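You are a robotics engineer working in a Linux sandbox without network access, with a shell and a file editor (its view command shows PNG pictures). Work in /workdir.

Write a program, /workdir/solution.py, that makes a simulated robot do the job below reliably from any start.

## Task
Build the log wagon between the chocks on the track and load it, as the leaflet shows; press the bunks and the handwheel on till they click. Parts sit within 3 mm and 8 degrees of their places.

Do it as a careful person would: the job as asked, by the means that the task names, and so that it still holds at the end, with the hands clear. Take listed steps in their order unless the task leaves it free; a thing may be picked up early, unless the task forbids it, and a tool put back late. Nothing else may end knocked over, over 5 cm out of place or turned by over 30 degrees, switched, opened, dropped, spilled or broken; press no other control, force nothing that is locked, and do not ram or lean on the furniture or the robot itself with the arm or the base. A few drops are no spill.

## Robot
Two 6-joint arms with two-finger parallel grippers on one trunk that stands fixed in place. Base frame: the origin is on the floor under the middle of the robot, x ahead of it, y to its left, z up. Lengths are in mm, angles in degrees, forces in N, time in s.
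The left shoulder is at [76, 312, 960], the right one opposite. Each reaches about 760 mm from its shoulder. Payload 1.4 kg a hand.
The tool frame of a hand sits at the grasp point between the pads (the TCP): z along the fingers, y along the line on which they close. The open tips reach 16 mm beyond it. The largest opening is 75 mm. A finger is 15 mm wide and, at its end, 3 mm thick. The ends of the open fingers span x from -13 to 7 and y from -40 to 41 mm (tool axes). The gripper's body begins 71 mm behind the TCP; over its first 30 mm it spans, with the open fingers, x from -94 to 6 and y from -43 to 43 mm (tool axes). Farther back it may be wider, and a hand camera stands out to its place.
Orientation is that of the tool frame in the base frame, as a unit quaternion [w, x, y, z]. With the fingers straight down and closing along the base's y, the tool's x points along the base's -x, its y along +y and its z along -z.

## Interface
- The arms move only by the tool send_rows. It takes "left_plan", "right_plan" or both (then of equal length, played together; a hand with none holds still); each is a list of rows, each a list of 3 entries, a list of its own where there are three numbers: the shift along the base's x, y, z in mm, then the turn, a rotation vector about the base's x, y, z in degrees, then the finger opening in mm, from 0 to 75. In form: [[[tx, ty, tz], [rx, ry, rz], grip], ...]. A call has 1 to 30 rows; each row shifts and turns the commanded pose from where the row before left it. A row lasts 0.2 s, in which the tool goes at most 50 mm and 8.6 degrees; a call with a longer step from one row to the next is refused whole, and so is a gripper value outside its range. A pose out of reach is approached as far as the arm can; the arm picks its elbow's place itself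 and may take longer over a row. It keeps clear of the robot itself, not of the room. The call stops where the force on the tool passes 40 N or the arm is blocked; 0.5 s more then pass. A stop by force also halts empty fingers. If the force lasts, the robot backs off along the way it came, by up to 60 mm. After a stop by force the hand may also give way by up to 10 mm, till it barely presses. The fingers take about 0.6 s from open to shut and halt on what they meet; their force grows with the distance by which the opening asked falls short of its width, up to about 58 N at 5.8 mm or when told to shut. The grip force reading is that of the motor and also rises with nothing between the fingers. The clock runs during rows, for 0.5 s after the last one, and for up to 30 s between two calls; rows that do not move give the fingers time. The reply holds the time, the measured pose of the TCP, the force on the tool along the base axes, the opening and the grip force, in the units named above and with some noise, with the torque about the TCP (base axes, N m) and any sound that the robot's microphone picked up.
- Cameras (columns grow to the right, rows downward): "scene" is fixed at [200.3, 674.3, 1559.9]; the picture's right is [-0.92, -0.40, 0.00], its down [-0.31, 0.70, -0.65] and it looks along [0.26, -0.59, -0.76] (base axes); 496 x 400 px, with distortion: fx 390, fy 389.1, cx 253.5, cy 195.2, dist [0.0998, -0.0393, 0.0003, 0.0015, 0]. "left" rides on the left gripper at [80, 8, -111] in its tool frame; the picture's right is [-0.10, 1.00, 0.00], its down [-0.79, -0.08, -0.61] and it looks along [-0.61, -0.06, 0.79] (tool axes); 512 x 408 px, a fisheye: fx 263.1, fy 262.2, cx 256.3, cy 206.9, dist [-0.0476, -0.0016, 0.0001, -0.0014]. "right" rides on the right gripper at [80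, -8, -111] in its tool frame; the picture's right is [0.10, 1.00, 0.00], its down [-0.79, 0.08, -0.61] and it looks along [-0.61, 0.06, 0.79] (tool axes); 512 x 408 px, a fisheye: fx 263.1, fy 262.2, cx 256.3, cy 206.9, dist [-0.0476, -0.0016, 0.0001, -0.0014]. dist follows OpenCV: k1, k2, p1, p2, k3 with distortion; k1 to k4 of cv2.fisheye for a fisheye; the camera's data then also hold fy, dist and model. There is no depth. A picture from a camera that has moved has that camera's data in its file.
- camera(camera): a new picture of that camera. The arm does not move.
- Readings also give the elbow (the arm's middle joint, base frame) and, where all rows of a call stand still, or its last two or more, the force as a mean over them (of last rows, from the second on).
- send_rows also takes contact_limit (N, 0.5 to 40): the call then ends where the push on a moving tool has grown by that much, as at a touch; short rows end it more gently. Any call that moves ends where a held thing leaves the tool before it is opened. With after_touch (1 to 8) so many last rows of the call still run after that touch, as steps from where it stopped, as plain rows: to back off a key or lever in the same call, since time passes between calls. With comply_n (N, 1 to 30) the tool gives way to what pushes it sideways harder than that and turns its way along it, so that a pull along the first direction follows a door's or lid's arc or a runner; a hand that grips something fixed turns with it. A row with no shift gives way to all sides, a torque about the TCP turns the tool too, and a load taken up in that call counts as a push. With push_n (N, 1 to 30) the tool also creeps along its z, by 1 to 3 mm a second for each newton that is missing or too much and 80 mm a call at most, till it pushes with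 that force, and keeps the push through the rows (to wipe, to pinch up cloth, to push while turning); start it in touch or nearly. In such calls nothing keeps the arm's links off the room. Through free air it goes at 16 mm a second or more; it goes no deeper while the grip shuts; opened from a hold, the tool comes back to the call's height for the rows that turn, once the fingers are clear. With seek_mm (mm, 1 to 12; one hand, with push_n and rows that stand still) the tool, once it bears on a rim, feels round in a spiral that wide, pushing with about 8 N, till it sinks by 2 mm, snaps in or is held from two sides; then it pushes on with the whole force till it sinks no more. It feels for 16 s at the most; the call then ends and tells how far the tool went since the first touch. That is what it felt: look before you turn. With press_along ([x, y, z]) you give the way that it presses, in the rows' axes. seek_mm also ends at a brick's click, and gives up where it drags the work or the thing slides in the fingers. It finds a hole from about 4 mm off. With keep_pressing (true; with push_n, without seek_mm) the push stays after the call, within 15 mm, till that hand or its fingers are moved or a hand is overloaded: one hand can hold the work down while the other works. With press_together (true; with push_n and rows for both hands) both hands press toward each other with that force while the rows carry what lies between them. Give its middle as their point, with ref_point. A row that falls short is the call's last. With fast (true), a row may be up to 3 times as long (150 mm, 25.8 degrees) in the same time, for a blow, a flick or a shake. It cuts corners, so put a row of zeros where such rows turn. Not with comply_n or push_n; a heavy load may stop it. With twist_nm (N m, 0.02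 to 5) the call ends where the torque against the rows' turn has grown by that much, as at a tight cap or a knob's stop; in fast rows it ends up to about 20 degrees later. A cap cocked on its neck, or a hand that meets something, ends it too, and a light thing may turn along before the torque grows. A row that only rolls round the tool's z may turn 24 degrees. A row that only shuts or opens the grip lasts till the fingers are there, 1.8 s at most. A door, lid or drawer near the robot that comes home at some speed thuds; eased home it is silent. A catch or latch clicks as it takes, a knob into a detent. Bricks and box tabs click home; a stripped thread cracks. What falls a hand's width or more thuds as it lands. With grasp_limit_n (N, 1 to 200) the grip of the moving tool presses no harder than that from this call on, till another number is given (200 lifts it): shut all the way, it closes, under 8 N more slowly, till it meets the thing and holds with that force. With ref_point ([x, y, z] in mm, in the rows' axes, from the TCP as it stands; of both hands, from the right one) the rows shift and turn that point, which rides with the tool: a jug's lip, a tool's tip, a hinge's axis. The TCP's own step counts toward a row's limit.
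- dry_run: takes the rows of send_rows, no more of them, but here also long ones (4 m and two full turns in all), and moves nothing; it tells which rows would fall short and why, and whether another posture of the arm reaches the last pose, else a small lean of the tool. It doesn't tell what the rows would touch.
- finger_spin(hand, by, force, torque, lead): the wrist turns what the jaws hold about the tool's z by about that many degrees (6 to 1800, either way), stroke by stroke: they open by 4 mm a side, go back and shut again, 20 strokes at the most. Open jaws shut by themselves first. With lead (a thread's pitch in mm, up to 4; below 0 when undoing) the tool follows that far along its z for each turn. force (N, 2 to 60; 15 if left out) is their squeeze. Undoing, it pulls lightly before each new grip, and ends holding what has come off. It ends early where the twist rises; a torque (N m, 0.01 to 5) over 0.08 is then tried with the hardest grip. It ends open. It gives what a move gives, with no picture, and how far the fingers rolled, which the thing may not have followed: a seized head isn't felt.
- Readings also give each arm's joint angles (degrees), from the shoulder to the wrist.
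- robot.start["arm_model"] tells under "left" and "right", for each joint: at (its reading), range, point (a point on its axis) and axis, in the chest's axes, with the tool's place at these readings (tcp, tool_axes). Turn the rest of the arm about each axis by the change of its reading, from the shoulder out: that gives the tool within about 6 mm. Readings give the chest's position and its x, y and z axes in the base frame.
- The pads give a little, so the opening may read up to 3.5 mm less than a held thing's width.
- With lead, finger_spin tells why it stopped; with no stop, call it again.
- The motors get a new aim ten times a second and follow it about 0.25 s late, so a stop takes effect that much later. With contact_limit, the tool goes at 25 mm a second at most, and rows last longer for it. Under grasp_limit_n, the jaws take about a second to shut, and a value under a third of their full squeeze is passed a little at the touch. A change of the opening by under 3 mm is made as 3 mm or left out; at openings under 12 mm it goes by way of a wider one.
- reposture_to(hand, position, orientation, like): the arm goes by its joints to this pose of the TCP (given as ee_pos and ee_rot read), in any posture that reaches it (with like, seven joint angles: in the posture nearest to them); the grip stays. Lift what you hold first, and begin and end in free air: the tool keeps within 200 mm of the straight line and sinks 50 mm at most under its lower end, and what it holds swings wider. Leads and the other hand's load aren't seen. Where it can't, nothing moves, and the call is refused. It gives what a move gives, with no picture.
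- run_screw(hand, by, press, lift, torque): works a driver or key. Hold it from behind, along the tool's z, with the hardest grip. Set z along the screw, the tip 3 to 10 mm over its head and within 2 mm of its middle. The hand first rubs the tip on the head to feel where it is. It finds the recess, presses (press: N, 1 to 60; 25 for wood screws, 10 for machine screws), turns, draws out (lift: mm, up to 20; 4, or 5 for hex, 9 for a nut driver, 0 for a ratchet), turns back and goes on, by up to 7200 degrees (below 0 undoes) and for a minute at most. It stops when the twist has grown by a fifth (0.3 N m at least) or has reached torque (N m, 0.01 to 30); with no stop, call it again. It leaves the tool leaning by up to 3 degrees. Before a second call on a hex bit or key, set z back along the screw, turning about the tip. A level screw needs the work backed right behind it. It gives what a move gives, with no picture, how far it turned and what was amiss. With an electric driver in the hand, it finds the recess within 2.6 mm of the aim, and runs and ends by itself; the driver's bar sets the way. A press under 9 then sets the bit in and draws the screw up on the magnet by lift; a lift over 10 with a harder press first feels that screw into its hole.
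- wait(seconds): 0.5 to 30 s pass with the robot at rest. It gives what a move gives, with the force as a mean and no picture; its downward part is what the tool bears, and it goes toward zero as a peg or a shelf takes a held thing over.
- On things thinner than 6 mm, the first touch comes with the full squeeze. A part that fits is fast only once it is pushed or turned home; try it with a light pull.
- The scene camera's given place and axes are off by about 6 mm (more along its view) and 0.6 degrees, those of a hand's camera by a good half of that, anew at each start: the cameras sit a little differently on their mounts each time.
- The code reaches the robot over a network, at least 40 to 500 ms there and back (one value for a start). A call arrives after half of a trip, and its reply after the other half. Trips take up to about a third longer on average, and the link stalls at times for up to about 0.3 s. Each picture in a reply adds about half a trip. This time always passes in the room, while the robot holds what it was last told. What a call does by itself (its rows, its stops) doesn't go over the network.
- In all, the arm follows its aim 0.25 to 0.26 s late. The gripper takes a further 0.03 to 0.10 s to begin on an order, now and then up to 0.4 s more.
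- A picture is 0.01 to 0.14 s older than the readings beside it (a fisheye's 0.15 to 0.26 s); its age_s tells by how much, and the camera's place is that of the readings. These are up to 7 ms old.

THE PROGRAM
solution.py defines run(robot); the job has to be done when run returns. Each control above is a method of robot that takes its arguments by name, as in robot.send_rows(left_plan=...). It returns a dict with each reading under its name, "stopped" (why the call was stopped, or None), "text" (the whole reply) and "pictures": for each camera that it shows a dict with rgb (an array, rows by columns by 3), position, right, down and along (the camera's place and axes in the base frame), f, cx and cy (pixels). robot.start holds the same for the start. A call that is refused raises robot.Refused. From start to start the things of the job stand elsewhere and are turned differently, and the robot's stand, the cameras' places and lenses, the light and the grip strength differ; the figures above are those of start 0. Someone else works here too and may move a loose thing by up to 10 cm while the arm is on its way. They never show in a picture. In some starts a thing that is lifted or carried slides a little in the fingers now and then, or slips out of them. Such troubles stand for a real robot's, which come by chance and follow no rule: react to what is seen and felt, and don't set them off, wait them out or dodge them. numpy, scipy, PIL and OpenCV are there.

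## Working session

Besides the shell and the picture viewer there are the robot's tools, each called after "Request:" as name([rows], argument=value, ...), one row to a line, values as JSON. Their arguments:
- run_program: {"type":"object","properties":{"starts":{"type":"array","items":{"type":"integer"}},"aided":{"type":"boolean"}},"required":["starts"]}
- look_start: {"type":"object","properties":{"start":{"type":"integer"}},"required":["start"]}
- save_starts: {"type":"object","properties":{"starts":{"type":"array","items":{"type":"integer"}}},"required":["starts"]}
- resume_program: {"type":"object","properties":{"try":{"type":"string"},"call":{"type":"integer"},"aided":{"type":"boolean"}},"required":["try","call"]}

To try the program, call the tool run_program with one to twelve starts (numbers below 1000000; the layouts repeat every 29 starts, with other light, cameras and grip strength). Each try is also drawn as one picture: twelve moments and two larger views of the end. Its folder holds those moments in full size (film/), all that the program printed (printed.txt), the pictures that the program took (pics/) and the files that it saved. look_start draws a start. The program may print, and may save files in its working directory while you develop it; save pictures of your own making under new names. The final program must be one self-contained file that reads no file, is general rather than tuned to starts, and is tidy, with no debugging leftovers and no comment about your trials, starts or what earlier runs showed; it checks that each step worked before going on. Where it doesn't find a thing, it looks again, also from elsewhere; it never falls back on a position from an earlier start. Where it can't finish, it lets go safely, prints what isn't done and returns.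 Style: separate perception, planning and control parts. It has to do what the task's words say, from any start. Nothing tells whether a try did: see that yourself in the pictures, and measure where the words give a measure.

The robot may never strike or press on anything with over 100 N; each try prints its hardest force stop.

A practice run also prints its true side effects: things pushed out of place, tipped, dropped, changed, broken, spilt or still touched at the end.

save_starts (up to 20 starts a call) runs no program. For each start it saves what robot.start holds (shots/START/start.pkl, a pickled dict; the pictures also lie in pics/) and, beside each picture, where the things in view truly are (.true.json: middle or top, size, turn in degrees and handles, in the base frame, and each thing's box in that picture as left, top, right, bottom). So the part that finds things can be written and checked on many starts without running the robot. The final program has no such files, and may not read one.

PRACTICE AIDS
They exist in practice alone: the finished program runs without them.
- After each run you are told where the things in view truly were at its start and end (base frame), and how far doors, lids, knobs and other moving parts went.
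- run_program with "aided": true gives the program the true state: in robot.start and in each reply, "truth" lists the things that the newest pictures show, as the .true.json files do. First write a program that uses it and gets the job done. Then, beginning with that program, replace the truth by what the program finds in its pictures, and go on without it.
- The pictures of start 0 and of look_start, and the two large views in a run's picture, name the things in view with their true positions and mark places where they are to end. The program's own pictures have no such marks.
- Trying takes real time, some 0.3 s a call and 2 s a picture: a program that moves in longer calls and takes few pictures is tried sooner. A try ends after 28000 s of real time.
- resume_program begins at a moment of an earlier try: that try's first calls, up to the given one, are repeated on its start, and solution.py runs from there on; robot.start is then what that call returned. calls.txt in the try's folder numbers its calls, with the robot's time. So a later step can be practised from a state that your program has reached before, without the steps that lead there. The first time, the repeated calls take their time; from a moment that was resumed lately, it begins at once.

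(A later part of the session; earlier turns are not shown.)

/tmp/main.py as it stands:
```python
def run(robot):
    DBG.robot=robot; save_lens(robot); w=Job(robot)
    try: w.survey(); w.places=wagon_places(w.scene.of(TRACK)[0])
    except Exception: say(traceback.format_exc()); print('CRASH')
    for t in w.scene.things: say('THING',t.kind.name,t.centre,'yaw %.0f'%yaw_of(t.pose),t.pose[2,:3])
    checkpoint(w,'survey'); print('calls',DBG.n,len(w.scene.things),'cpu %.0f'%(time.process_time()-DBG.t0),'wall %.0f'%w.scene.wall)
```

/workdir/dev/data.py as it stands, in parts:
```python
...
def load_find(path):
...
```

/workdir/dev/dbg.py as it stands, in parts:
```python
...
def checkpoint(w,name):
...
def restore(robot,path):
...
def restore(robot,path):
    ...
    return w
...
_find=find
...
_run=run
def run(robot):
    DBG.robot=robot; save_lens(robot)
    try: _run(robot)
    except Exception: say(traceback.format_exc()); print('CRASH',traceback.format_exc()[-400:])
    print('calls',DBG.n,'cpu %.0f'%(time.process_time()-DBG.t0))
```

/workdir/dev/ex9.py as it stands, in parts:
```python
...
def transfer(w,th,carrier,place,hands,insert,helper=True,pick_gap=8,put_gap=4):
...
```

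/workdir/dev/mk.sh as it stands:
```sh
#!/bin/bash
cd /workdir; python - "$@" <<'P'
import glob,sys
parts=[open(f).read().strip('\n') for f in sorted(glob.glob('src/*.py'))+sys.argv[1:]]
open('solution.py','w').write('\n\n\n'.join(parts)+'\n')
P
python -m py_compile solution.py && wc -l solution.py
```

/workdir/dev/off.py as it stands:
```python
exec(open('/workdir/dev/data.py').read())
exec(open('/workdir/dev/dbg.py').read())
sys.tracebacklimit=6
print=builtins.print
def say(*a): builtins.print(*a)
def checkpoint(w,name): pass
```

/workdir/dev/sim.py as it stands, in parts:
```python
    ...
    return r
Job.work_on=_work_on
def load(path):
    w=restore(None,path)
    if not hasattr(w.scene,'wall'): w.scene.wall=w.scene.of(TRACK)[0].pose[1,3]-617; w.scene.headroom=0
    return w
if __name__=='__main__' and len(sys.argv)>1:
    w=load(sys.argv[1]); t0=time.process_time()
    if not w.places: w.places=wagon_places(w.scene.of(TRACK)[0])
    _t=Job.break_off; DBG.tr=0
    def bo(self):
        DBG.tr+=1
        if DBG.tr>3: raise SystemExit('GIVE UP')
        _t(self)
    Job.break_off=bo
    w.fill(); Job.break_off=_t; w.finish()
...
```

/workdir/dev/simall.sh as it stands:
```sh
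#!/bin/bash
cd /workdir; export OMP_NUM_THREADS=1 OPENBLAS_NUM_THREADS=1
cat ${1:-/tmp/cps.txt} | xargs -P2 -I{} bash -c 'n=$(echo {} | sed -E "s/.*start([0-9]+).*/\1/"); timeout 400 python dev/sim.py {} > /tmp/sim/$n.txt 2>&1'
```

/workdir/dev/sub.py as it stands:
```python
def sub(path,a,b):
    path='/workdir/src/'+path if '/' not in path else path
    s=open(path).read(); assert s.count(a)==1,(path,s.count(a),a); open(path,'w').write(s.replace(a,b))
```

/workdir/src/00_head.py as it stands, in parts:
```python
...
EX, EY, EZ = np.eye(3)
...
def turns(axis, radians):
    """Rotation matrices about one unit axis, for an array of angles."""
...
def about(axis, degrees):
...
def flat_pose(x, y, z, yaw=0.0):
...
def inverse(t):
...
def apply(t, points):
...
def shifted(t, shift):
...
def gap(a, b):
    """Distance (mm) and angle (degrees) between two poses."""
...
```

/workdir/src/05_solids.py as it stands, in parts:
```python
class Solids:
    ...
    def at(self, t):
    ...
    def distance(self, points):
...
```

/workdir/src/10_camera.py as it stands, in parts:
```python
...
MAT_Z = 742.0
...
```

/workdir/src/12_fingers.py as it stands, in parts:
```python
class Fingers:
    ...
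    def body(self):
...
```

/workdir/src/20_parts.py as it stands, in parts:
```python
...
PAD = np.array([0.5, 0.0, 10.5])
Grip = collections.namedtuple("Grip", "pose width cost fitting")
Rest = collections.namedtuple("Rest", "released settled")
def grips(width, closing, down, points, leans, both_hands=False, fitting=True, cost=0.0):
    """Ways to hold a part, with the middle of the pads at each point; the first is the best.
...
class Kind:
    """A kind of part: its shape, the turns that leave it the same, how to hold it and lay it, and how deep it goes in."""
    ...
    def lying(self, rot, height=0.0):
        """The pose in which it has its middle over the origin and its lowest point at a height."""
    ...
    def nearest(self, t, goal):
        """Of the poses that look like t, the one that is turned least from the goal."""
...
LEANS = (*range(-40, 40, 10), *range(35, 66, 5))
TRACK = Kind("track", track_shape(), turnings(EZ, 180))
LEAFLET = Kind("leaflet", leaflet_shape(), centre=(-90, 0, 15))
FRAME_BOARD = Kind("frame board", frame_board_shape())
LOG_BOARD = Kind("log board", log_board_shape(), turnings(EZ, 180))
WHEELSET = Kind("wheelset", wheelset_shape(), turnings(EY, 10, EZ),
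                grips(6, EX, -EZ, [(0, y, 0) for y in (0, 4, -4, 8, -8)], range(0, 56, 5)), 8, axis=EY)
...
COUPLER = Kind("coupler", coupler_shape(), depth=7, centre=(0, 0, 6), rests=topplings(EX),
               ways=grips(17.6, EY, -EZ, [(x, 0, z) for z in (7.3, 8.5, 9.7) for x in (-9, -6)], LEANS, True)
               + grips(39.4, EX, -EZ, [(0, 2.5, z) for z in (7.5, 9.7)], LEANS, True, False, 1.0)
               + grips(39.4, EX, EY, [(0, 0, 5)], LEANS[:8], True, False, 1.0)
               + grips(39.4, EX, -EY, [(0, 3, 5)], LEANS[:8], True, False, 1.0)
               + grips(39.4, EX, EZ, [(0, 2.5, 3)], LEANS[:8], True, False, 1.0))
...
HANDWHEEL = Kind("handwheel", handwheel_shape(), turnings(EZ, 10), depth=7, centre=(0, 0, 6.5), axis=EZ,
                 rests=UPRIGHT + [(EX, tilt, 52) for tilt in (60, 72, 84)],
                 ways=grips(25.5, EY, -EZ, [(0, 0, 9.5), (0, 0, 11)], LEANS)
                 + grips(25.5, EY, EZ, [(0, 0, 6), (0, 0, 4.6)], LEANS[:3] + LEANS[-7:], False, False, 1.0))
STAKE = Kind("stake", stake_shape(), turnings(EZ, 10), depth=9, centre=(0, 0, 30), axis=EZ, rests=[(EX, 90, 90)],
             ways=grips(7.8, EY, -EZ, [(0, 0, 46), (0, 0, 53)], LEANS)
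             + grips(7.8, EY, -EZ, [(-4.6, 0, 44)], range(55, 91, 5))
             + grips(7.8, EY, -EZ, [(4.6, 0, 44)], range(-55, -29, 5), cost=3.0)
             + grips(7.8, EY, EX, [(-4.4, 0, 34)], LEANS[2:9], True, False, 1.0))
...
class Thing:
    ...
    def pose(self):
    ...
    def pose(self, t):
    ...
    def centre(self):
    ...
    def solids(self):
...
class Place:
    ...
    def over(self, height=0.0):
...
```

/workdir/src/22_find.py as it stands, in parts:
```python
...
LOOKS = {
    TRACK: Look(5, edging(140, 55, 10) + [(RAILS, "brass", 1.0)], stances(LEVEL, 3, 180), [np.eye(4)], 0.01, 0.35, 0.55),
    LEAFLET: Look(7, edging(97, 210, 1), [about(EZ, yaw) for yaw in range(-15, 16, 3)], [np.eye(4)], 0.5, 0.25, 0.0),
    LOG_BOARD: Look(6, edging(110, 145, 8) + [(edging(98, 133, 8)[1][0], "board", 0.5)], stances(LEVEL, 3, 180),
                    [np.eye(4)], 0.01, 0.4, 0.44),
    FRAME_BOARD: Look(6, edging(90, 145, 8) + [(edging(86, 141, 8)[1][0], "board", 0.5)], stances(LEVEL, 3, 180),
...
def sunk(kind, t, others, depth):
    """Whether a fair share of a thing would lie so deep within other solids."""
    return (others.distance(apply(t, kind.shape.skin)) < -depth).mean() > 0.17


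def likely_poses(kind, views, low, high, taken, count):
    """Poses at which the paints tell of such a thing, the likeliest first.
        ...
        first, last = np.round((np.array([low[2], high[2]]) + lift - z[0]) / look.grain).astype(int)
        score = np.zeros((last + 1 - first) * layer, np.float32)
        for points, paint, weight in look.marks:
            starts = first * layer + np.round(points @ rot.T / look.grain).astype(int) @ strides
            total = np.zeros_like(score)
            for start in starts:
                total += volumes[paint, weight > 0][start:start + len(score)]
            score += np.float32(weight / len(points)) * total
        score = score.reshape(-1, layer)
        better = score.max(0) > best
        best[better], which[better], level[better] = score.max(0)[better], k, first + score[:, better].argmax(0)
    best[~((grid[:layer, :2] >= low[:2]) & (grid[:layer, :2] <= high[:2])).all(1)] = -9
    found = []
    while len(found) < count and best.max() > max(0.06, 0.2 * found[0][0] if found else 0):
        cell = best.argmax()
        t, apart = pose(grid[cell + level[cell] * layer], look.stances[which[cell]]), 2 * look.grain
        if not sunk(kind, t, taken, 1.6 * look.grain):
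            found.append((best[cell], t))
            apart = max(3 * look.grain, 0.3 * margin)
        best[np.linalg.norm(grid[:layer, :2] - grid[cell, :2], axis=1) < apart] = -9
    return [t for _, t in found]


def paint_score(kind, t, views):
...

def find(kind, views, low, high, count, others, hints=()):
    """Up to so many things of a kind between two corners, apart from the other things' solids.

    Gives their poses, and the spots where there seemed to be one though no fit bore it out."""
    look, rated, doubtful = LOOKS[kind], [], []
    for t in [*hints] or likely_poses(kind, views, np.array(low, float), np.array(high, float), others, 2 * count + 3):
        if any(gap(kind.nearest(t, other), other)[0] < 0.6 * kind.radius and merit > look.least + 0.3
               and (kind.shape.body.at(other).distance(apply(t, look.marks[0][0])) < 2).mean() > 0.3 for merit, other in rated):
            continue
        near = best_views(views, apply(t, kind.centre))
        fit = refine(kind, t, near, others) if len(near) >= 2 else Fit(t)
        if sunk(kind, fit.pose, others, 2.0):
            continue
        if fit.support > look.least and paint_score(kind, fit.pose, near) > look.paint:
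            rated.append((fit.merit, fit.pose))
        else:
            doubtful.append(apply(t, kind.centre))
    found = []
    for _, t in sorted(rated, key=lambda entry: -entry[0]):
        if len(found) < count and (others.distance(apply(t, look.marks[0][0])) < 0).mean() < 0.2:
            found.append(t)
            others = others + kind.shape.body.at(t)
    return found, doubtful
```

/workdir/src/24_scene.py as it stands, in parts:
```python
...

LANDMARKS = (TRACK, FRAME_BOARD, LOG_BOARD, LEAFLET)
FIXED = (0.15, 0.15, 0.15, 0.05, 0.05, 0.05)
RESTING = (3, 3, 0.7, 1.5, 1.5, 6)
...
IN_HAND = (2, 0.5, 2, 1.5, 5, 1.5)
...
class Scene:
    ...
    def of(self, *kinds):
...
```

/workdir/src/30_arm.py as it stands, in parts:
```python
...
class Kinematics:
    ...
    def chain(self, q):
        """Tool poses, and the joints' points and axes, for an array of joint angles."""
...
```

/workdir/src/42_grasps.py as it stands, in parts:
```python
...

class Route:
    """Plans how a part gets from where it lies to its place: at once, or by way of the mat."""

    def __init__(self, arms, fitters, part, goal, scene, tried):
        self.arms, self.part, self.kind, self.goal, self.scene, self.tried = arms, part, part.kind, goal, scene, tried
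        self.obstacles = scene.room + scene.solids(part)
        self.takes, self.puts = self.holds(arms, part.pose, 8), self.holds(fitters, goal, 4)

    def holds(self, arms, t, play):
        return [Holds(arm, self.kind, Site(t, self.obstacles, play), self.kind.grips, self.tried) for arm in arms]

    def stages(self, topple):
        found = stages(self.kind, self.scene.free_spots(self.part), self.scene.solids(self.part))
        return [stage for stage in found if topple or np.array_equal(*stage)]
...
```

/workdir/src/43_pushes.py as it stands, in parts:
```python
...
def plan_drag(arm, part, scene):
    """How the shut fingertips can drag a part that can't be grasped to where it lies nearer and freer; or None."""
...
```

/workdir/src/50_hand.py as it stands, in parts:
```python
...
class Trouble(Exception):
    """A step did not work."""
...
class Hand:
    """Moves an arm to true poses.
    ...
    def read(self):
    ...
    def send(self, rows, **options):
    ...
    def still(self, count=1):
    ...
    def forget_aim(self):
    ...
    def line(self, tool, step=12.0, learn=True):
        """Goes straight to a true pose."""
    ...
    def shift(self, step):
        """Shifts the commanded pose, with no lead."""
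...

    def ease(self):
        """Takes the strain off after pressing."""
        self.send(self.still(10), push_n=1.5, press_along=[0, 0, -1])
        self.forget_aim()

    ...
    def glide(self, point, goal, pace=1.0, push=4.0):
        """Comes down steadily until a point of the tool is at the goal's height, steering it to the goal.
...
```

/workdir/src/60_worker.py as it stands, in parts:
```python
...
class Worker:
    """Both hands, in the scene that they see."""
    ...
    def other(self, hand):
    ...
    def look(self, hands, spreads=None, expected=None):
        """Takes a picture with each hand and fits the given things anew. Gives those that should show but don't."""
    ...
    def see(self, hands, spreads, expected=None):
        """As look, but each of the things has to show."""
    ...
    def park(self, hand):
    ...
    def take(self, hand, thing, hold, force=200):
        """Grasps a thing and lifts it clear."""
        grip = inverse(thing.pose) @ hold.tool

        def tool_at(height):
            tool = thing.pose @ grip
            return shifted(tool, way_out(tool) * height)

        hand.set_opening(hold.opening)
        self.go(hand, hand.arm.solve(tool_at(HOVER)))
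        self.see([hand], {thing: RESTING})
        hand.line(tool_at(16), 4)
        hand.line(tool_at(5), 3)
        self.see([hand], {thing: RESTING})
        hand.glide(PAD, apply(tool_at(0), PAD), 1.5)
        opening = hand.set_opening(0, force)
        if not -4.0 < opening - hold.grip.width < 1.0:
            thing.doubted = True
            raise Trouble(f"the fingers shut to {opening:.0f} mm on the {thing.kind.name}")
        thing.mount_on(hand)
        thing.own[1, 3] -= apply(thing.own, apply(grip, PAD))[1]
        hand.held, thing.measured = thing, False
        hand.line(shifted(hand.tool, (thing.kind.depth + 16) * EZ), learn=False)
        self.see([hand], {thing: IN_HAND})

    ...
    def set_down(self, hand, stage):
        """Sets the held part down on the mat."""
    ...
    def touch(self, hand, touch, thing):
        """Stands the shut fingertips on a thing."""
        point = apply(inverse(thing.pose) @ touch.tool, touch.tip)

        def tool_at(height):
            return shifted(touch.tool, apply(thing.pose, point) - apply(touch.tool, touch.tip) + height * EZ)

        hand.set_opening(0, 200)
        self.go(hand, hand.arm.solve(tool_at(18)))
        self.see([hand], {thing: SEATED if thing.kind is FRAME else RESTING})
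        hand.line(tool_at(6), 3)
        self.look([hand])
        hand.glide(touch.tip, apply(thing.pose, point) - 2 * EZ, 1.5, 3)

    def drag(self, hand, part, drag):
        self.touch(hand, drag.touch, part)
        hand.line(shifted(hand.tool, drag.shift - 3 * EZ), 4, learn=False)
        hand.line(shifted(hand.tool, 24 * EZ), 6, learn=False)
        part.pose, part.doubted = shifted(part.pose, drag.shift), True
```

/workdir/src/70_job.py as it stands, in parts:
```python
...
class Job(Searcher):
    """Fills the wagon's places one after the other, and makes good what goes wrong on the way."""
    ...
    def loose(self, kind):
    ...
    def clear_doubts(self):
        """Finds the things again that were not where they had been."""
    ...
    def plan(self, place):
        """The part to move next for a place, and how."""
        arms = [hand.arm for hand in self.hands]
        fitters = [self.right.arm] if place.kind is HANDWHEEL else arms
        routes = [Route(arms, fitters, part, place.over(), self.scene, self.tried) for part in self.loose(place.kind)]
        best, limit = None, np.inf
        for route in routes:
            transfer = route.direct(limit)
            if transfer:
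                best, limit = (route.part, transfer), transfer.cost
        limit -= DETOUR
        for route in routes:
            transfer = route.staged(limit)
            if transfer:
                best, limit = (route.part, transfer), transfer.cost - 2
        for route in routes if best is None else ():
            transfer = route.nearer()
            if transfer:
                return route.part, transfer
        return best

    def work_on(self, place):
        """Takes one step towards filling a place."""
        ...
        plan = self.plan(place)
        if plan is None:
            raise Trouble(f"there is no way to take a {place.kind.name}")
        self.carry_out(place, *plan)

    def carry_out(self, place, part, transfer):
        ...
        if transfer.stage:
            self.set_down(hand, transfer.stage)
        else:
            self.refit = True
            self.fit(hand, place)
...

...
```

```bash
cd /workdir && python - <<'E'
exec(open('/workdir/dev/sub.py').read())
sub('22_find.py','''    """Whether a fair share of a thing would lie so deep within other solids."""
    return (others.distance(apply(t, kind.shape.skin)) < -depth).mean() > 0.17
''','''    """Whether a fair share of a thing would lie within other solids, even if it were so much higher."""
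    return (others.distance(apply(t, kind.shape.skin) + depth * EZ) < -1).mean() > 0.17
''')
E
cat > /tmp/t8.py <<'E'
import sys; runs=sys.argv[1:]; sys.argv=['x']
exec(open('/workdir/dev/off.py').read())
def say(*a): pass
for r in runs:
    for f in sorted(glob.glob(r+'/f/0[0-7]*.pkl')):
        d,kind,views,others=load_find(f); t0=time.process_time()
        found,doubt=_find(kind,views,d['low'],d['high'],d['count'],others,d['hints'])
        a=[apply(t,kind.centre) for t in found]; b=[apply(t,kind.centre) for t in d['found']]
        same=len(a)==len(b) and all(min(np.linalg.norm(x-y) for y in b)<1.5 for x in a)
        if not same: builtins.print(f,'DIFF',a,b,len(doubt),'%.0fs'%(time.process_time()-t0),flush=True)
E
export OMP_NUM_THREADS=1; (python /tmp/t8.py runs/034_start5 runs/035_start{0,3,7,8,10} > /tmp/a.txt 2>&1 &  python /tmp/t8.py runs/035_start{11,14,22,23,24,26} > /tmp/b.txt 2>&1; wait); cat /tmp/a.txt /tmp/b.txt | tail -20 | cut -c1-220
```

```text
runs/034_start5/f/038_stake.pkl DIFF [] [array([373.38, 306.79, 781.58]), array([446.31, 318.29, 782.48]), array([409.87, 312.54, 781.92]), array([482.77, 324.2 , 783.99])] 0 2s
runs/035_start0/f/039_stake.pkl DIFF [] [array([396.04, 307.81, 781.31]), array([469.87, 314.45, 781.78]), array([433.03, 311.02, 781.96]), array([506.74, 317.84, 781.98])] 0 2s
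runs/035_start3/f/039_stake.pkl DIFF [] [array([452.01, 277.9 , 781.87]), array([415.06, 279.5 , 781.78]), array([488.91, 276.2 , 782.44]), array([525.8 , 274.7 , 782.34])] 0 2s
runs/035_start7/f/038_stake.pkl DIFF [] [array([431.08, 365.34, 781.91]), array([505.07, 365.2 , 782.37]), array([468.16, 365.24, 782.16]), array([541.93, 365.13, 782.2 ])] 0 2s
runs/035_start8/f/039_stake.pkl DIFF [] [array([355.49, 224.7 , 781.88]), array([392.47, 224.57, 782.13]), array([429.57, 224.49, 782.35]), array([466.48, 224.44, 782.45])] 0 2s
runs/035_start10/f/039_stake.pkl DIFF [] [array([394.52, 339.69, 782.23]), array([431.53, 335.42, 782.46]), array([468.21, 331.14, 782.25]), array([504.91, 326.92, 783.5 ])] 0 2s
runs/035_start11/f/039_stake.pkl DIFF [] [array([392.83, 295.83, 782.28]), array([466.17, 284.91, 782.28]), array([429.44, 290.22, 782.29]), array([502.87, 279.61, 783.72])] 0 2s
runs/035_start14/f/038_stake.pkl DIFF [] [array([378.12, 365.86, 781.3 ]), array([415.06, 365.77, 782.21]), array([451.93, 365.69, 782.25]), array([488.86, 365.69, 783.3 ])] 0 2s
runs/035_start22/f/038_stake.pkl DIFF [] [array([455.08, 375.91, 782.28]), array([381.37, 370.96, 781.38]), array([418.27, 373.44, 782.22]), array([491.92, 378.46, 782.46])] 0 2s
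runs/035_start23/f/039_stake.pkl DIFF [] [array([430.98, 217.27, 782.03]), array([393.93, 218.17, 781.97]), array([467.93, 216.35, 782.18]), array([504.84, 215.49, 782.15])] 0 2s
runs/035_start24/f/038_stake.pkl DIFF [] [array([421.34, 364.4 , 781.18]), array([458.43, 364.16, 782.03]), array([495.34, 363.82, 782.46]), array([532.11, 363.71, 782.48])] 0 2s
runs/035_start26/f/039_stake.pkl DIFF [] [array([285.84, 213.52, 782.07]), array([322.86, 214.52, 781.6 ]), array([359.99, 215.61, 782.09]), array([396.65, 216.72, 781.28])] 0 2s
```

```bash
cd /workdir && cat > /tmp/t6.py <<'E'
import sys; sys.argv=['x']
exec(open('/workdir/dev/off.py').read())
d,kind,views,others=load_find('runs/034_start5/f/055_wheelset.pkl')
c=likely_poses(kind,views,np.array(d['low'],float),np.array(d['high'],float),others,12)
for t in c:
    sk=apply(t,kind.shape.skin)
    print(t[:3,3],'up %.2f'%t[2,1],'%.2f'%paint_score(kind,t,views),'in %.2f %.2f'%((others.distance(sk+4*EZ)<-1).mean(),(others.distance(sk)<0).mean()),'gap %.1f'%min(others.distance(sk).min(),sk[:,2].min()-MAT_Z))
E
python /tmp/t6.py 2>&1 | tail -30
```

```text
[ 384.42 -160.73  771.28] up 0.00 0.79 in 0.00 0.00 gap 3.3
[509.42 -18.23 761.28] up 0.00 0.51 in 0.13 0.22 gap -4.8
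[511.92 -38.23 758.78] up 0.00 0.46 in 0.12 0.13 gap -5.0
[554.42 -38.23 758.78] up 0.00 0.42 in 0.12 0.16 gap -5.0
[551.92 -18.23 761.28] up 0.00 0.47 in 0.16 0.26 gap -4.8
[489.42 -25.73 788.78] up 0.93 0.49 in 0.00 0.01 gap -0.1
[681.92 -63.23 791.28] up 0.93 0.48 in 0.02 0.07 gap -4.6
[536.92 -40.73 758.78] up 0.00 0.38 in 0.10 0.18 gap -5.0
[681.92 -38.23 791.28] up 0.93 0.45 in 0.02 0.07 gap -4.0
[371.92 -70.73 763.78] up 0.21 0.47 in 0.00 0.00 gap -0.0
[681.92 -78.23 791.28] up 0.93 0.42 in 0.04 0.07 gap -4.9
[681.92 -10.73 783.78] up 0.93 0.39 in 0.11 0.12 gap -9.5
```

```bash
cd /workdir && python - <<'E'
exec(open('/workdir/dev/sub.py').read())
sub('22_find.py','''    """Whether a fair share of a thing would lie within other solids, even if it were so much higher."""
    return (others.distance(apply(t, kind.shape.skin) + depth * EZ) < -1).mean() > 0.17
''','''    """Whether a thing would reach into other solids even if it were so much higher. A stake may stand in a hole."""
    raised = apply(t, kind.shape.skin) + (depth + kind.depth * (kind is STAKE)) * EZ
    return kind not in LANDMARKS and (others.distance(raised) < -2.5).mean() > 0.02
''')
sub('22_find.py','''        score = score.reshape(-1, layer)
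''','''        score = score.reshape(-1, layer) * (0.85 + 0.15 * abs(rot[2, 2]))
''')
sub('22_find.py','''others, 2 * count + 3):
        if any(gap(kind.nearest(t, other), other)[0] < 0.6 * kind.radius and merit > look.least + 0.3
               and (kind.shape.body.at(other).distance(apply(t, look.marks[0][0])) < 2).mean() > 0.3 for merit, other in rated):
            continue
''','''others, 2 * count + 7):
        sure = [other for merit, other in rated if merit > look.least + 0.3]
        if len(apart(kind, sure, others)) >= count and len(rated) + len(doubtful) > count:
            break
        if any(gap(kind.nearest(t, other), other)[0] < 0.6 * kind.radius
               and (kind.shape.body.at(other).distance(apply(t, look.marks[0][0])) < 2).mean() > 0.3 for other in sure):
            continue
''')
sub('22_find.py','''    found = []
    for _, t in sorted(rated, key=lambda entry: -entry[0]):
        if len(found) < count and (others.distance(apply(t, look.marks[0][0])) < 0).mean() < 0.2:
            found.append(t)
            others = others + kind.shape.body.at(t)
    return found, doubtful
''','''    return apart(kind, [t for _, t in sorted(rated, key=lambda entry: -entry[0])], others)[:count], doubtful
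''')
sub('22_find.py','''def find(kind, views''','''def apart(kind, poses, others):
    """Those of the poses at which a thing would lie neither in other solids nor in one at an earlier pose."""
    kept = []
    for t in poses:
        if (others.distance(apply(t, LOOKS[kind].marks[0][0])) < 0).mean() < 0.2:
            kept.append(t)
            others = others + kind.shape.body.at(t)
    return kept


def find(kind, views''')
sub('22_find.py','t, apart = pose(','t, radius = pose(')
sub('22_find.py','            apart = max(','            radius = max(')
sub('22_find.py','axis=1) < apart]','axis=1) < radius]')
sub('24_scene.py','LANDMARKS = (TRACK, FRAME_BOARD, LOG_BOARD, LEAFLET)\n','')
sub('20_parts.py','WHEELSET = Kind(','LANDMARKS = (TRACK, FRAME_BOARD, LOG_BOARD, LEAFLET)\nWHEELSET = Kind(')
E
export OMP_NUM_THREADS=1; time (python /tmp/t8.py runs/034_start5 runs/035_start{0,3,7,8,10} > /tmp/a.txt 2>&1 &  python /tmp/t8.py runs/035_start{11,14,22,23,24,26,28} > /tmp/b.txt 2>&1; wait); cat /tmp/a.txt /tmp/b.txt | tail -20 | cut -c1-220
```

```text
runs/034_start5/f/055_wheelset.pkl DIFF [array([ 384.69, -161.51,  768.3 ]), array([370.11, -70.87, 764.26])] [array([ 384.69, -161.51,  768.3 ])] 1 8s
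runs/034_start5/f/063_wheelset.pkl DIFF [array([370.64, -71.08, 763.67])] [] 2 14s
real	4m53.863s
user	9m13.379s
sys	0m5.257s
```

```bash
cd /workdir && python - <<'E'
exec(open('/workdir/dev/sub.py').read())
sub('70_job.py','''        if plan is None:
            raise Trouble(f"there is no way to take a {place.kind.name}")
        self.carry_out(place, *plan)
''','''        if plan:
            return self.carry_out(place, *plan)
        self.drag_nearer(place.kind)

    def drag_nearer(self, kind):
        """Drags a part that no hand can grasp where it lies."""
        options = [(plan_drag(hand.arm, part, self.scene), hand, part) for hand in self.hands for part in self.loose(kind)]
        options = [option for option in options if option[0]]
        if not options:
            raise Trouble(f"there is no way to take a {kind.name}")
        drag, hand, part = min(options, key=lambda option: option[0].cost)
        self.park(self.other(hand))
        self.drag(hand, part, drag)
''')
open('/tmp/main.py','w').write('''def run(robot):
    s=os.getcwd().split('start')[-1]; w=restore(robot,'../035_start%s/cp_survey.pkl'%s); w.link.reading=robot.start; b=w.left.arm.base
    p=max(w.scene.of(COUPLER,HANDWHEEL),key=lambda t:np.linalg.norm(t.centre-b))
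    try:
        d=plan_drag(w.left.arm,p,w.scene); say('DRAG',d.shift,p.centre); c=p.centre
        w.park(w.right); w.drag(w.left,p,d); w.look([w.left]); w.clear_doubts()
        builtins.print('moved',p.centre-c,'planned',d.shift,'up',p.pose[2,:3])
    except Exception: say(traceback.format_exc()); print('CRASH')
    checkpoint(w,'end')
''')
E
dev/mk.sh dev/dbg.py /tmp/main.py; tail -3 runs/035_start{7,22}/calls.txt
```

```text
2826 solution.pytail: option used in invalid context -- 3
```

Request:
resume_program(try="035_start22", call=55)

```text
start 22: the program ran to its end; ended at 165 s after 4 calls; force stops 0; side effects: none; picture: runs/036_start22/film.png
truly, at the start (base frame, mm): wheelset middle [347.0, -14.0, 764.0], turned 155.0 degrees; wheelset middle [393.0, -112.0, 768.0], turned -92.0 degrees; wagon frame middle [498.0, 467.0, 785.0], turned 4.0 degrees; knuckle coupler middle [539.0, 371.0, 756.0], turned 71.0 degrees; knuckle coupler middle [605.0, 317.0, 748.0], turned -16.0 degrees; stake middle [382.0, 371.0, 783.0], turned -86.0 degrees; stake middle [419.0, 373.0, 783.0], turned -86.0 degrees; stake middle [456.0, 376.0, 783.0], turned -86.0 degrees; stake middle [493.0, 378.0, 783.0], turned -86.0 degrees; log middle [589.0, -134.0, 765.0], turned -92.0 degrees; log middle [533.0, -132.0, 765.0], turned -92.0 degrees; log middle [477.0, -130.0, 765.0], turned -92.0 degrees; log bunk middle [391.0, -166.0, 757.0], turned -92.0 degrees; log bunk middle [362.0, -243.0, 756.0], turned -26.0 degrees; brake handwheel middle [796.0, 385.0, 748.0], turned -2.0 degrees; wagon frame board middle [500.0, 427.0, 752.0], turned -86.0 degrees
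truly, at the end (base frame, mm): wheelset middle [347.0, -14.0, 764.0], turned 155.0 degrees; wheelset middle [393.0, -112.0, 768.0], turned -92.0 degrees; wagon frame middle [498.0, 467.0, 785.0], turned 4.0 degrees; knuckle coupler middle [539.0, 371.0, 756.0], turned 71.0 degrees; knuckle coupler middle [605.0, 317.0, 748.0], turned -16.0 degrees; stake middle [382.0, 371.0, 783.0], turned -86.0 degrees; stake middle [419.0, 373.0, 783.0], turned -86.0 degrees; stake middle [456.0, 376.0, 783.0], turned -86.0 degrees; stake middle [493.0, 378.0, 783.0], turned -86.0 degrees; log middle [589.0, -134.0, 765.0], turned -92.0 degrees; log middle [533.0, -132.0, 765.0], turned -92.0 degrees; log middle [477.0, -130.0, 765.0], turned -92.0 degrees; log bunk middle [391.0, -166.0, 757.0], turned -92.0 degrees; log bunk middle [362.0, -243.0, 756.0], turned -26.0 degrees; brake handwheel middle [861.0, 367.0, 748.0], turned 4.0 degrees; wagon frame board middle [500.0, 427.0, 752.0], turned -86.0 degrees
CRASH
```

Request:
resume_program(try="035_start7", call=55)

```text
start 7: the program ran to its end; ended at 175 s after 18 calls; force stops 0; side effects: none; picture: runs/037_start7/film.png
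truly, at the start (base frame, mm): wheelset middle [455.0, -58.0, 768.0], turned -93.0 degrees; wheelset middle [466.0, -119.0, 768.0], turned -88.0 degrees; wagon frame middle [545.0, 455.0, 785.0], turned 0.0 degrees; knuckle coupler middle [574.0, 341.0, 756.0], turned -118.0 degrees; knuckle coupler middle [798.0, 365.0, 748.0], turned -78.0 degrees; stake middle [423.0, 367.0, 783.0], turned -90.0 degrees; stake middle [460.0, 367.0, 783.0], turned -90.0 degrees; stake middle [497.0, 367.0, 783.0], turned -90.0 degrees; stake middle [534.0, 367.0, 783.0], turned -90.0 degrees; log middle [647.0, -142.0, 765.0], turned -93.0 degrees; log middle [591.0, -140.0, 765.0], turned -93.0 degrees; log middle [535.0, -137.0, 765.0], turned -93.0 degrees; log bunk middle [450.0, -174.0, 757.0], turned -93.0 degrees; log bunk middle [448.0, -222.0, 757.0], turned -93.0 degrees; brake handwheel middle [631.0, 375.0, 756.0], turned 55.0 degrees; wheel and log board middle [533.0, -137.0, 748.0], turned -93.0 degrees
truly, at the end (base frame, mm): wheelset middle [455.0, -58.0, 768.0], turned -93.0 degrees; wheelset middle [466.0, -119.0, 768.0], turned -88.0 degrees; wagon frame middle [545.0, 455.0, 785.0], turned 0.0 degrees; knuckle coupler middle [574.0, 341.0, 756.0], turned -118.0 degrees; knuckle coupler middle [798.0, 364.0, 748.0], turned -78.0 degrees; stake middle [423.0, 367.0, 783.0], turned -90.0 degrees; stake middle [460.0, 367.0, 783.0], turned -90.0 degrees; stake middle [497.0, 367.0, 783.0], turned -90.0 degrees; stake middle [534.0, 367.0, 783.0], turned -90.0 degrees; log middle [647.0, -142.0, 765.0], turned -93.0 degrees; log middle [591.0, -140.0, 765.0], turned -93.0 degrees; log middle [535.0, -137.0, 765.0], turned -93.0 degrees; log bunk middle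 [450.0, -174.0, 757.0], turned -93.0 degrees; log bunk middle [448.0, -222.0, 757.0], turned -93.0 degrees; brake handwheel middle [631.0, 375.0, 756.0], turned 55.0 degrees; chocked track middle [585.0, 150.0, 758.0], turned -90.0 degrees
moved [-0.65 -0.54  0.15] planned [-57.47 -39.97   0.  ] up [-0.01  0.02  1.  ]
```

```bash
cd /workdir && cat runs/036_start22/log.txt | cut -c1-170 | tail -12; cat runs/037_start7/log.txt | cut -c1-170 | head -24; rm -f v/a.png; python - <<'E'
import cv2,glob,numpy as np
fs=sorted(glob.glob('/workdir/runs/037_start7/pics/*left.png'))[:4]; print(fs)
ims=[cv2.rotate(cv2.imread(f),cv2.ROTATE_180) for f in fs]
cv2.imwrite('/workdir/v/a.png',np.vstack([np.hstack(ims[:2]),np.hstack(ims[2:4])]))
E
```

```text
  File "solution.py", line 2277, in drag
    self.touch(hand, drag.touch, part)
    ~~~~~~~~~~^^^^^^^^^^^^^^^^^^^^^^^^
  File "solution.py", line 2271, in touch
    self.see([hand], {thing: SEATED if thing.kind is FRAME else RESTING})
    ~~~~~~~~^^^^^^^^^^^^^^^^^^^^^^^^^^^^^^^^^^^^^^^^^^^^^^^^^^^^^^^^^^^^^
  File "solution.py", line 2172, in see
    raise Trouble(f"the {missing[0].kind.name} is not where it was")
<run_path>.Trouble: the handwheel is not where it was

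[59 1s] PRINT CRASH
[59 1s] == checkpoint end call 59
[55 1s] DRAG [-57.47 -39.97   0.  ] [806.57 363.23 747.4 ]
[59 1s]   look 059 left share 0.91 innov [ 0.15  0.88  0.91  0.13 -0.    0.04] doubt 0.23
[59 1s]       coupler 0.65/156 own moved [ 0.22  0.67 -0.18 -0.8   0.56 -1.23] at [806.88 363.98 741.22]
[61 1s]   look 061 left share 0.92 innov [ 0.07 -0.17  0.03  0.06  0.04  0.01] doubt 0.23
[64 1s]      glide left left 8.4 off [ 2.99 -0.85] F [ 0.3 -0.9  2.1] 3 calls
[67 1s]   look 067 left share 0.91 innov [ 0.89 -0.36  0.77  0.14  0.07  0.24] doubt 0.22
[69 1s]   look 069 left share 0.97 innov [ 0.1   0.19 -0.5   0.13  0.02  0.05] doubt 0.31
[71 1s]   look 071 left share 0.97 innov [ 0.03  0.71  0.6  -0.17  0.06 -0.  ] doubt 0.28
[73 2s]   look 073 left share 0.96 innov [-0.36  0.08 -2.35  0.19  0.2   0.04] doubt 0.37
[73 3s]      refine coupler [795.54 369.85 754.27] s0.45 p0.48 up 0.88 3 0.6s
[73 4s]      refine coupler [805.93 362.69 747.56] s0.74 p0.39 up 1.00 3 0.8s
[73 4s] FIND coupler 1 3 views -> [array([805.93, 362.69, 747.56])] 1
[73 4s]    search [806.03 362.78 741.56]
[73 4s] == checkpoint end call 73
['/workdir/runs/037_start7/pics/075_left.png', '/workdir/runs/037_start7/pics/078_left.png', '/workdir/runs/037_start7/pics/085_left.png', '/workdir/runs/037_start7/pics/087_left.png']
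```

View /workdir/v/a.png

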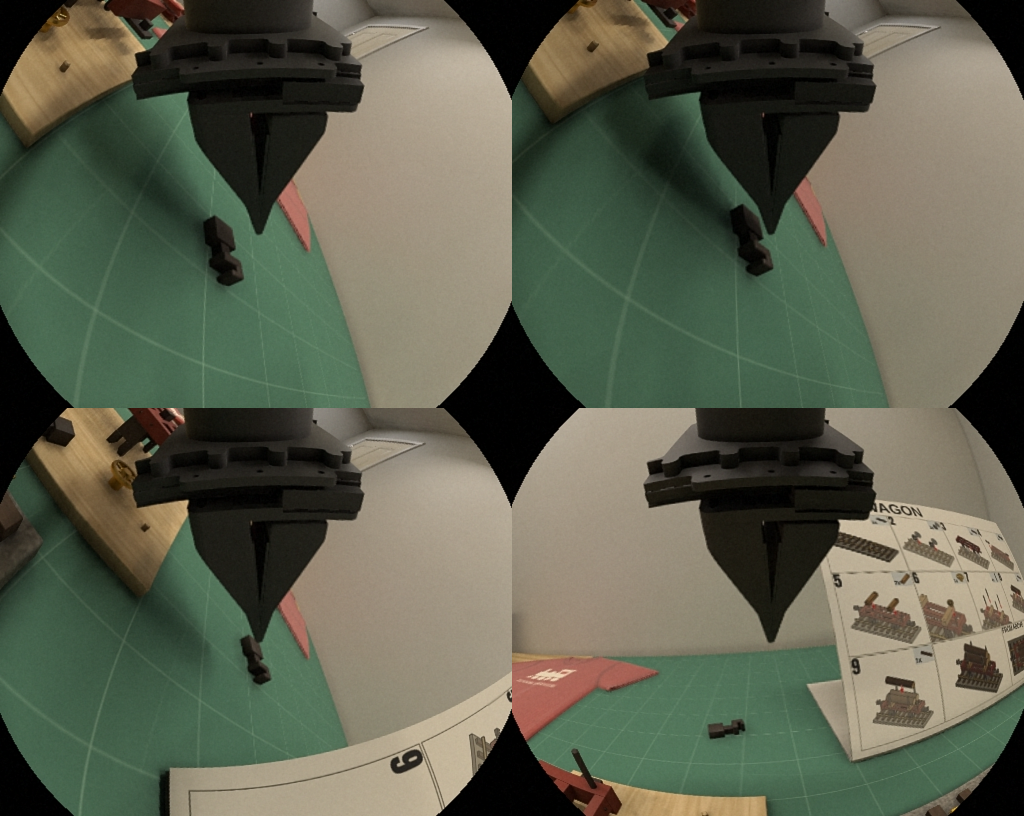

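```bash
cd /workdir && python - <<'E'
exec(open('/workdir/dev/sub.py').read())
sub('60_worker.py','''        hand.line(tool_at(6), 3)
        self.look([hand])
        hand.glide(touch.tip, apply(thing.pose, point) - 2 * EZ, 1.5, 3)
''','''        hand.line(tool_at(7), 3)
        self.look([hand])
        hand.line(tool_at(1), 2)
''')
sub('60_worker.py','''        hand.line(shifted(hand.tool, drag.shift - 3 * EZ), 4, learn=False)
''','''        say('touch',apply(hand.tool,drag.touch.tip)-part.centre,hand.force)
        hand.wipe(drag.shift, 2.0)
        say('wiped',apply(hand.tool,drag.touch.tip)-part.centre,hand.force); self.look([hand])
''')
sub('50_hand.py','''    def ease(self):
''','''    def wipe(self, shift, force):
        """Presses down lightly and goes along a level shift."""
        count = int(np.linalg.norm(shift) / 6) + 1
        rows = self.still(6) + [[(shift / count).tolist(), [0.0] * 3, self.asked_opening]] * count
        self.send(rows + self.still(2), push_n=force, press_along=[0, 0, -1])
        self.forget_aim()

    def ease(self):
''')
E
dev/mk.sh dev/dbg.py /tmp/main.py
```

```text
2835 solution.py
```

Request:
resume_program(try="035_start7", call=55)

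```text
start 7: the program ran to its end; ended at 174 s after 17 calls; force stops 0; side effects: none; picture: runs/038_start7/film.png
truly, at the start (base frame, mm): wheelset middle [455.0, -58.0, 768.0], turned -93.0 degrees; wheelset middle [466.0, -119.0, 768.0], turned -88.0 degrees; wagon frame middle [545.0, 455.0, 785.0], turned 0.0 degrees; knuckle coupler middle [574.0, 341.0, 756.0], turned -118.0 degrees; knuckle coupler middle [798.0, 365.0, 748.0], turned -78.0 degrees; stake middle [423.0, 367.0, 783.0], turned -90.0 degrees; stake middle [460.0, 367.0, 783.0], turned -90.0 degrees; stake middle [497.0, 367.0, 783.0], turned -90.0 degrees; stake middle [534.0, 367.0, 783.0], turned -90.0 degrees; log middle [647.0, -142.0, 765.0], turned -93.0 degrees; log middle [591.0, -140.0, 765.0], turned -93.0 degrees; log middle [535.0, -137.0, 765.0], turned -93.0 degrees; log bunk middle [450.0, -174.0, 757.0], turned -93.0 degrees; log bunk middle [448.0, -222.0, 757.0], turned -93.0 degrees; brake handwheel middle [631.0, 375.0, 756.0], turned 55.0 degrees; wheel and log board middle [533.0, -137.0, 748.0], turned -93.0 degrees
truly, at the end (base frame, mm): wheelset middle [455.0, -58.0, 768.0], turned -93.0 degrees; wheelset middle [466.0, -119.0, 768.0], turned -88.0 degrees; wagon frame middle [545.0, 455.0, 785.0], turned 0.0 degrees; knuckle coupler middle [574.0, 341.0, 756.0], turned -118.0 degrees; knuckle coupler middle [727.0, 317.0, 748.0], turned -75.0 degrees; stake middle [423.0, 367.0, 783.0], turned -90.0 degrees; stake middle [460.0, 367.0, 783.0], turned -90.0 degrees; stake middle [497.0, 367.0, 783.0], turned -90.0 degrees; stake middle [534.0, 367.0, 783.0], turned -90.0 degrees; log middle [647.0, -142.0, 765.0], turned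 -93.0 degrees; log middle [591.0, -140.0, 765.0], turned -93.0 degrees; log middle [535.0, -137.0, 765.0], turned -93.0 degrees; log bunk middle [450.0, -174.0, 757.0], turned -93.0 degrees; log bunk middle [448.0, -222.0, 757.0], turned -93.0 degrees; brake handwheel middle [631.0, 375.0, 756.0], turned 55.0 degrees; chocked track middle [585.0, 150.0, 758.0], turned -90.0 degrees
moved [-72.16 -47.33   0.36] planned [-57.47 -39.97   0.  ] up [-0.01  0.01  1.  ]
```

Request:
resume_program(try="035_start10", call=58)

```text
start 10: the program ran to its end; ended at 196 s after 17 calls; force stops 0; side effects: none; picture: runs/039_start10/film.png
truly, at the start (base frame, mm): wheelset middle [468.0, -58.0, 764.0], turned -158.0 degrees; wheelset middle [458.0, -162.0, 768.0], turned -94.0 degrees; wagon frame middle [535.0, 418.0, 785.0], turned -7.0 degrees; knuckle coupler middle [557.0, 327.0, 756.0], turned -97.0 degrees; knuckle coupler middle [622.0, 309.0, 756.0], turned 129.0 degrees; stake middle [403.0, 344.0, 783.0], turned -97.0 degrees; stake middle [440.0, 340.0, 783.0], turned -97.0 degrees; stake middle [477.0, 336.0, 783.0], turned -97.0 degrees; stake middle [514.0, 331.0, 783.0], turned -97.0 degrees; log middle [652.0, -189.0, 765.0], turned -94.0 degrees; log middle [596.0, -185.0, 765.0], turned -94.0 degrees; log middle [541.0, -181.0, 765.0], turned -94.0 degrees; log bunk middle [377.0, -110.0, 751.0], turned 171.0 degrees; log bunk middle [451.0, -264.0, 757.0], turned -94.0 degrees; brake handwheel middle [791.0, 355.0, 748.0], turned 89.0 degrees; wagon frame board middle [530.0, 378.0, 752.0], turned -97.0 degrees
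truly, at the end (base frame, mm): wheelset middle [468.0, -58.0, 764.0], turned -158.0 degrees; wheelset middle [458.0, -162.0, 768.0], turned -94.0 degrees; wagon frame middle [535.0, 418.0, 785.0], turned -7.0 degrees; knuckle coupler middle [557.0, 327.0, 756.0], turned -97.0 degrees; knuckle coupler middle [622.0, 309.0, 756.0], turned 129.0 degrees; stake middle [403.0, 344.0, 783.0], turned -97.0 degrees; stake middle [440.0, 340.0, 783.0], turned -97.0 degrees; stake middle [477.0, 336.0, 783.0], turned -97.0 degrees; stake middle [514.0, 331.0, 783.0], turned -97.0 degrees; log middle [652.0, -189.0, 765.0], turned -94.0 degrees; log middle [596.0, -185.0, 765.0], turned -94.0 degrees; log middle [541.0, -181.0, 765.0], turned -94.0 degrees; log bunk middle [377.0, -110.0, 751.0], turned 171.0 degrees; log bunk middle [451.0, -264.0, 757.0], turned -94.0 degrees; brake handwheel middle [726.0, 344.0, 750.0], turned 89.0 degrees; wagon frame board middle [530.0, 378.0, 752.0], turned -97.0 degrees
moved [-65.13 -11.17   1.81] planned [-66.09 -23.07   0.  ] up [-0.41  0.69  0.59]
```

```bash
cd /workdir && for r in $(ls -d runs/* | tail -2); do grep -v "refine\|  look" $r/log.txt | cut -c1-210 | head -12; done
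```

```text
[55 1s] DRAG [-57.47 -39.97   0.  ] [806.57 363.23 747.4 ]
[59 1s]       coupler 0.65/155 own moved [ 0.15  0.72 -0.18 -0.91  1.14 -1.16] at [806.82 364.02 741.22]
[62 1s] touch [4.81 1.02 7.45] [-0.7  0.   1.7]
[63 1s] wiped [-42.98 -33.41  -1.27] [-1.4  1.7  4.7]
[72 4s] FIND coupler 1 3 views -> [array([734.41, 315.9 , 747.76])] 1
[72 4s]    search [734.44 315.95 741.76]
[72 4s] == checkpoint end call 72
[58 1s] DRAG [-66.09 -23.07   0.  ] [781.92 350.38 748.6 ]
[62 1s]       handwheel 0.69/140 own moved [ 0.22  0.7  -0.03  1.83 -1.01 -7.3 ] at [781.86 351.01 742.08]
[65 1s] touch [ 4.15 -0.5   7.63] [-8.2  0.2  2.8]
[66 1s] wiped [-45.87 -17.38   3.06] [6.  1.1 2.6]
[75 5s] FIND handwheel 1 3 views -> [array([716.79, 339.2 , 750.4 ])] 0
[75 5s]    search [721.73 337.46 746.55]
[75 5s] == checkpoint end call 75
```

```bash
cd /workdir && python - <<'E'
exec(open('/workdir/dev/sub.py').read())
sub('60_worker.py','''        say('touch',apply(hand.tool,drag.touch.tip)-part.centre,hand.force)
''','')
sub('60_worker.py','''        say('wiped',apply(hand.tool,drag.touch.tip)-part.centre,hand.force); self.look([hand])
''','')
sub('20_parts.py','''Grip = collections.namedtuple("Grip", "pose width cost fitting")''','''Grip = collections.namedtuple("Grip", "pose width cost fitting rough", defaults=[False])''')
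sub('42_grasps.py','''class Route:
    """Plans how a part gets from where it lies to its place: at once, or by way of the mat."""

    def __init__(self, arms, fitters, part, goal, scene, tried):
        self.arms, self.part, self.kind, self.goal, self.scene, self.tried = arms, part, part.kind, goal, scene, tried
''','''def as_it_lies(part):
    """The part's kind with rough grips, which pinch it whichever way it is turned, and with its present rest."""
    kind, hull = copy.copy(part.kind), apply(part.pose, part.kind.shape.hull) - part.centre
    kind.symmetries, kind.axis, kind.grips = np.eye(4)[None], None, []
    kind.rests = [Rest(kind.lying(part.pose[:3, :3], 2), kind.lying(part.pose[:3, :3]))]
    for closing in turns(EZ, np.radians(range(0, 360, 15))) @ EY:
        low, high = np.sort(hull @ closing)[[0, -1]]
        middle = part.centre + closing * (low + high) / 2
        ways = grips(high - low, closing, -EZ, [middle, middle + 2.5 * EZ], LEANS, fitting=False, cost=(high - low) / 10)
        kind.grips += [grip._replace(pose=inverse(part.pose) @ grip.pose, rough=True) for grip in ways if grip.width < 62]
    return kind


class Route:
    """Plans how a part gets from where it lies to its place: at once, or by way of the mat."""

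    def __init__(self, arms, fitters, part, kind, goal, scene, tried):
        self.arms, self.part, self.kind, self.scene, self.tried = arms, part, kind, scene, tried
''')
sub('70_job.py','''        routes = [Route(arms, fitters, part, place.over(), self.scene, self.tried) for part in self.loose(place.kind)]
''','''        parts = self.loose(place.kind)
        routes = [Route(arms, fitters, part, part.kind, place.over(), self.scene, self.tried) for part in parts]
''')
sub('70_job.py','''        for route in routes if best is None else ():
''','''        rough = (Route(arms, [], part, as_it_lies(part), None, self.scene, self.tried) for part in parts)
        for route in itertools.chain(routes, rough) if best is None else ():
''')
sub('60_worker.py','''        if not -4.0 < opening - hold.grip.width < 1.0:
''','''        if not (hand.grips if hold.grip.rough else -4.0 < opening - hold.grip.width < 1.0):
''')
sub('60_worker.py','''learn=False)
        self.see([hand], {thing: IN_HAND})
''','''learn=False)
        if not hold.grip.rough:
            self.see([hand], {thing: IN_HAND})
''')
sub('70_job.py','''            self.set_down(hand, transfer.stage)
''','''            self.set_down(hand, transfer.stage)
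            part.doubted |= transfer.take.grip.rough
''')
sub('/workdir/dev/sim.py','''Job.work_on=_work_on
''','''Job.work_on=_work_on
RNG=np.random.default_rng(int(os.environ.get('SEED',0)))
Hand.wipe=lambda s,shift,f: s.line(shifted(s.tool,shift))
_drag=Worker.drag
def drag(self,hand,part,d):
    say('PLAN drag',part.kind.name,d.shift,'to r=%.0f'%np.linalg.norm((part.centre+d.shift-hand.arm.base)[:2])); _drag(self,hand,part,d)
    rot=about(EZ,RNG.uniform(0,360))@about(EX,53) if part.kind is HANDWHEEL else about(EZ,RNG.uniform(-20,20))@part.pose[:3,:3]
    part.pose=flat_pose(*part.centre[:2],MAT_Z)@part.kind.lying(rot)
Worker.drag=drag
def search(self,kind,lost=None):
    if lost is None: raise SystemExit('LACKS '+kind.name)
    return lost.pose
Job.search=search
''')
E
grep -v start5/ /tmp/cps.txt > /tmp/c2; mv /tmp/c2 /tmp/cps.txt; rm /tmp/sim/*; time dev/simall.sh; cat > dev/simsum.sh <<'E'
for f in $(ls /tmp/sim/*.txt | sort -V); do echo "== $(basename $f) $(tail -1 $f | cut -c1-80) stages $(grep -c 'stage \[' $f)"; grep -E "^(!!|PRINT|PLAN drag)" $f | uniq -c | cut -c1-110 | head -6; done
E
bash dev/simsum.sh
```

```text
== 0.txt DONE 28s stages 4
      1 !! spare -10.0 right
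      1 !! spare -5.3 right
== 1.txt DONE 45s stages 2
      1 !! no view for left
== 3.txt NOT DONE 25s stages 12
== 7.txt NOT DONE 24s stages 12
== 8.txt DONE 29s stages 3
      1 PLAN drag coupler [-108.76  -16.46    0.  ] to r=599
      1 !! spare -10.0 left
      1 !! spare -6.5 left
== 9.txt DONE 29s stages 2
      1 !! no view for left
== 10.txt DONE 45s stages 7
      1 PLAN drag handwheel [-66.09 -23.07   0.  ] to r=659
== 11.txt DONE 42s stages 4
      1 PLAN drag coupler [-60.91 -34.5    0.  ] to r=640
      1 !! spare -10.0 right
== 13.txt DONE 38s stages 3
== 14.txt DONE 37s stages 5
      1 PLAN drag coupler [-64.02 -28.3    0.  ] to r=646
== 22.txt DONE 33s stages 4
      1 PLAN drag handwheel [-89.4  -10.37   0.  ] to r=646
== 23.txt DONE 40s stages 3
      1 PLAN drag coupler [-55.74  42.35   0.  ] to r=663
== 24.txt NOT DONE 5s stages 12
== 26.txt DONE 31s stages 3
== 28.txt DONE 31s stages 3
real	4m10.000s
user	8m5.584s
sys	0m3.263s
```

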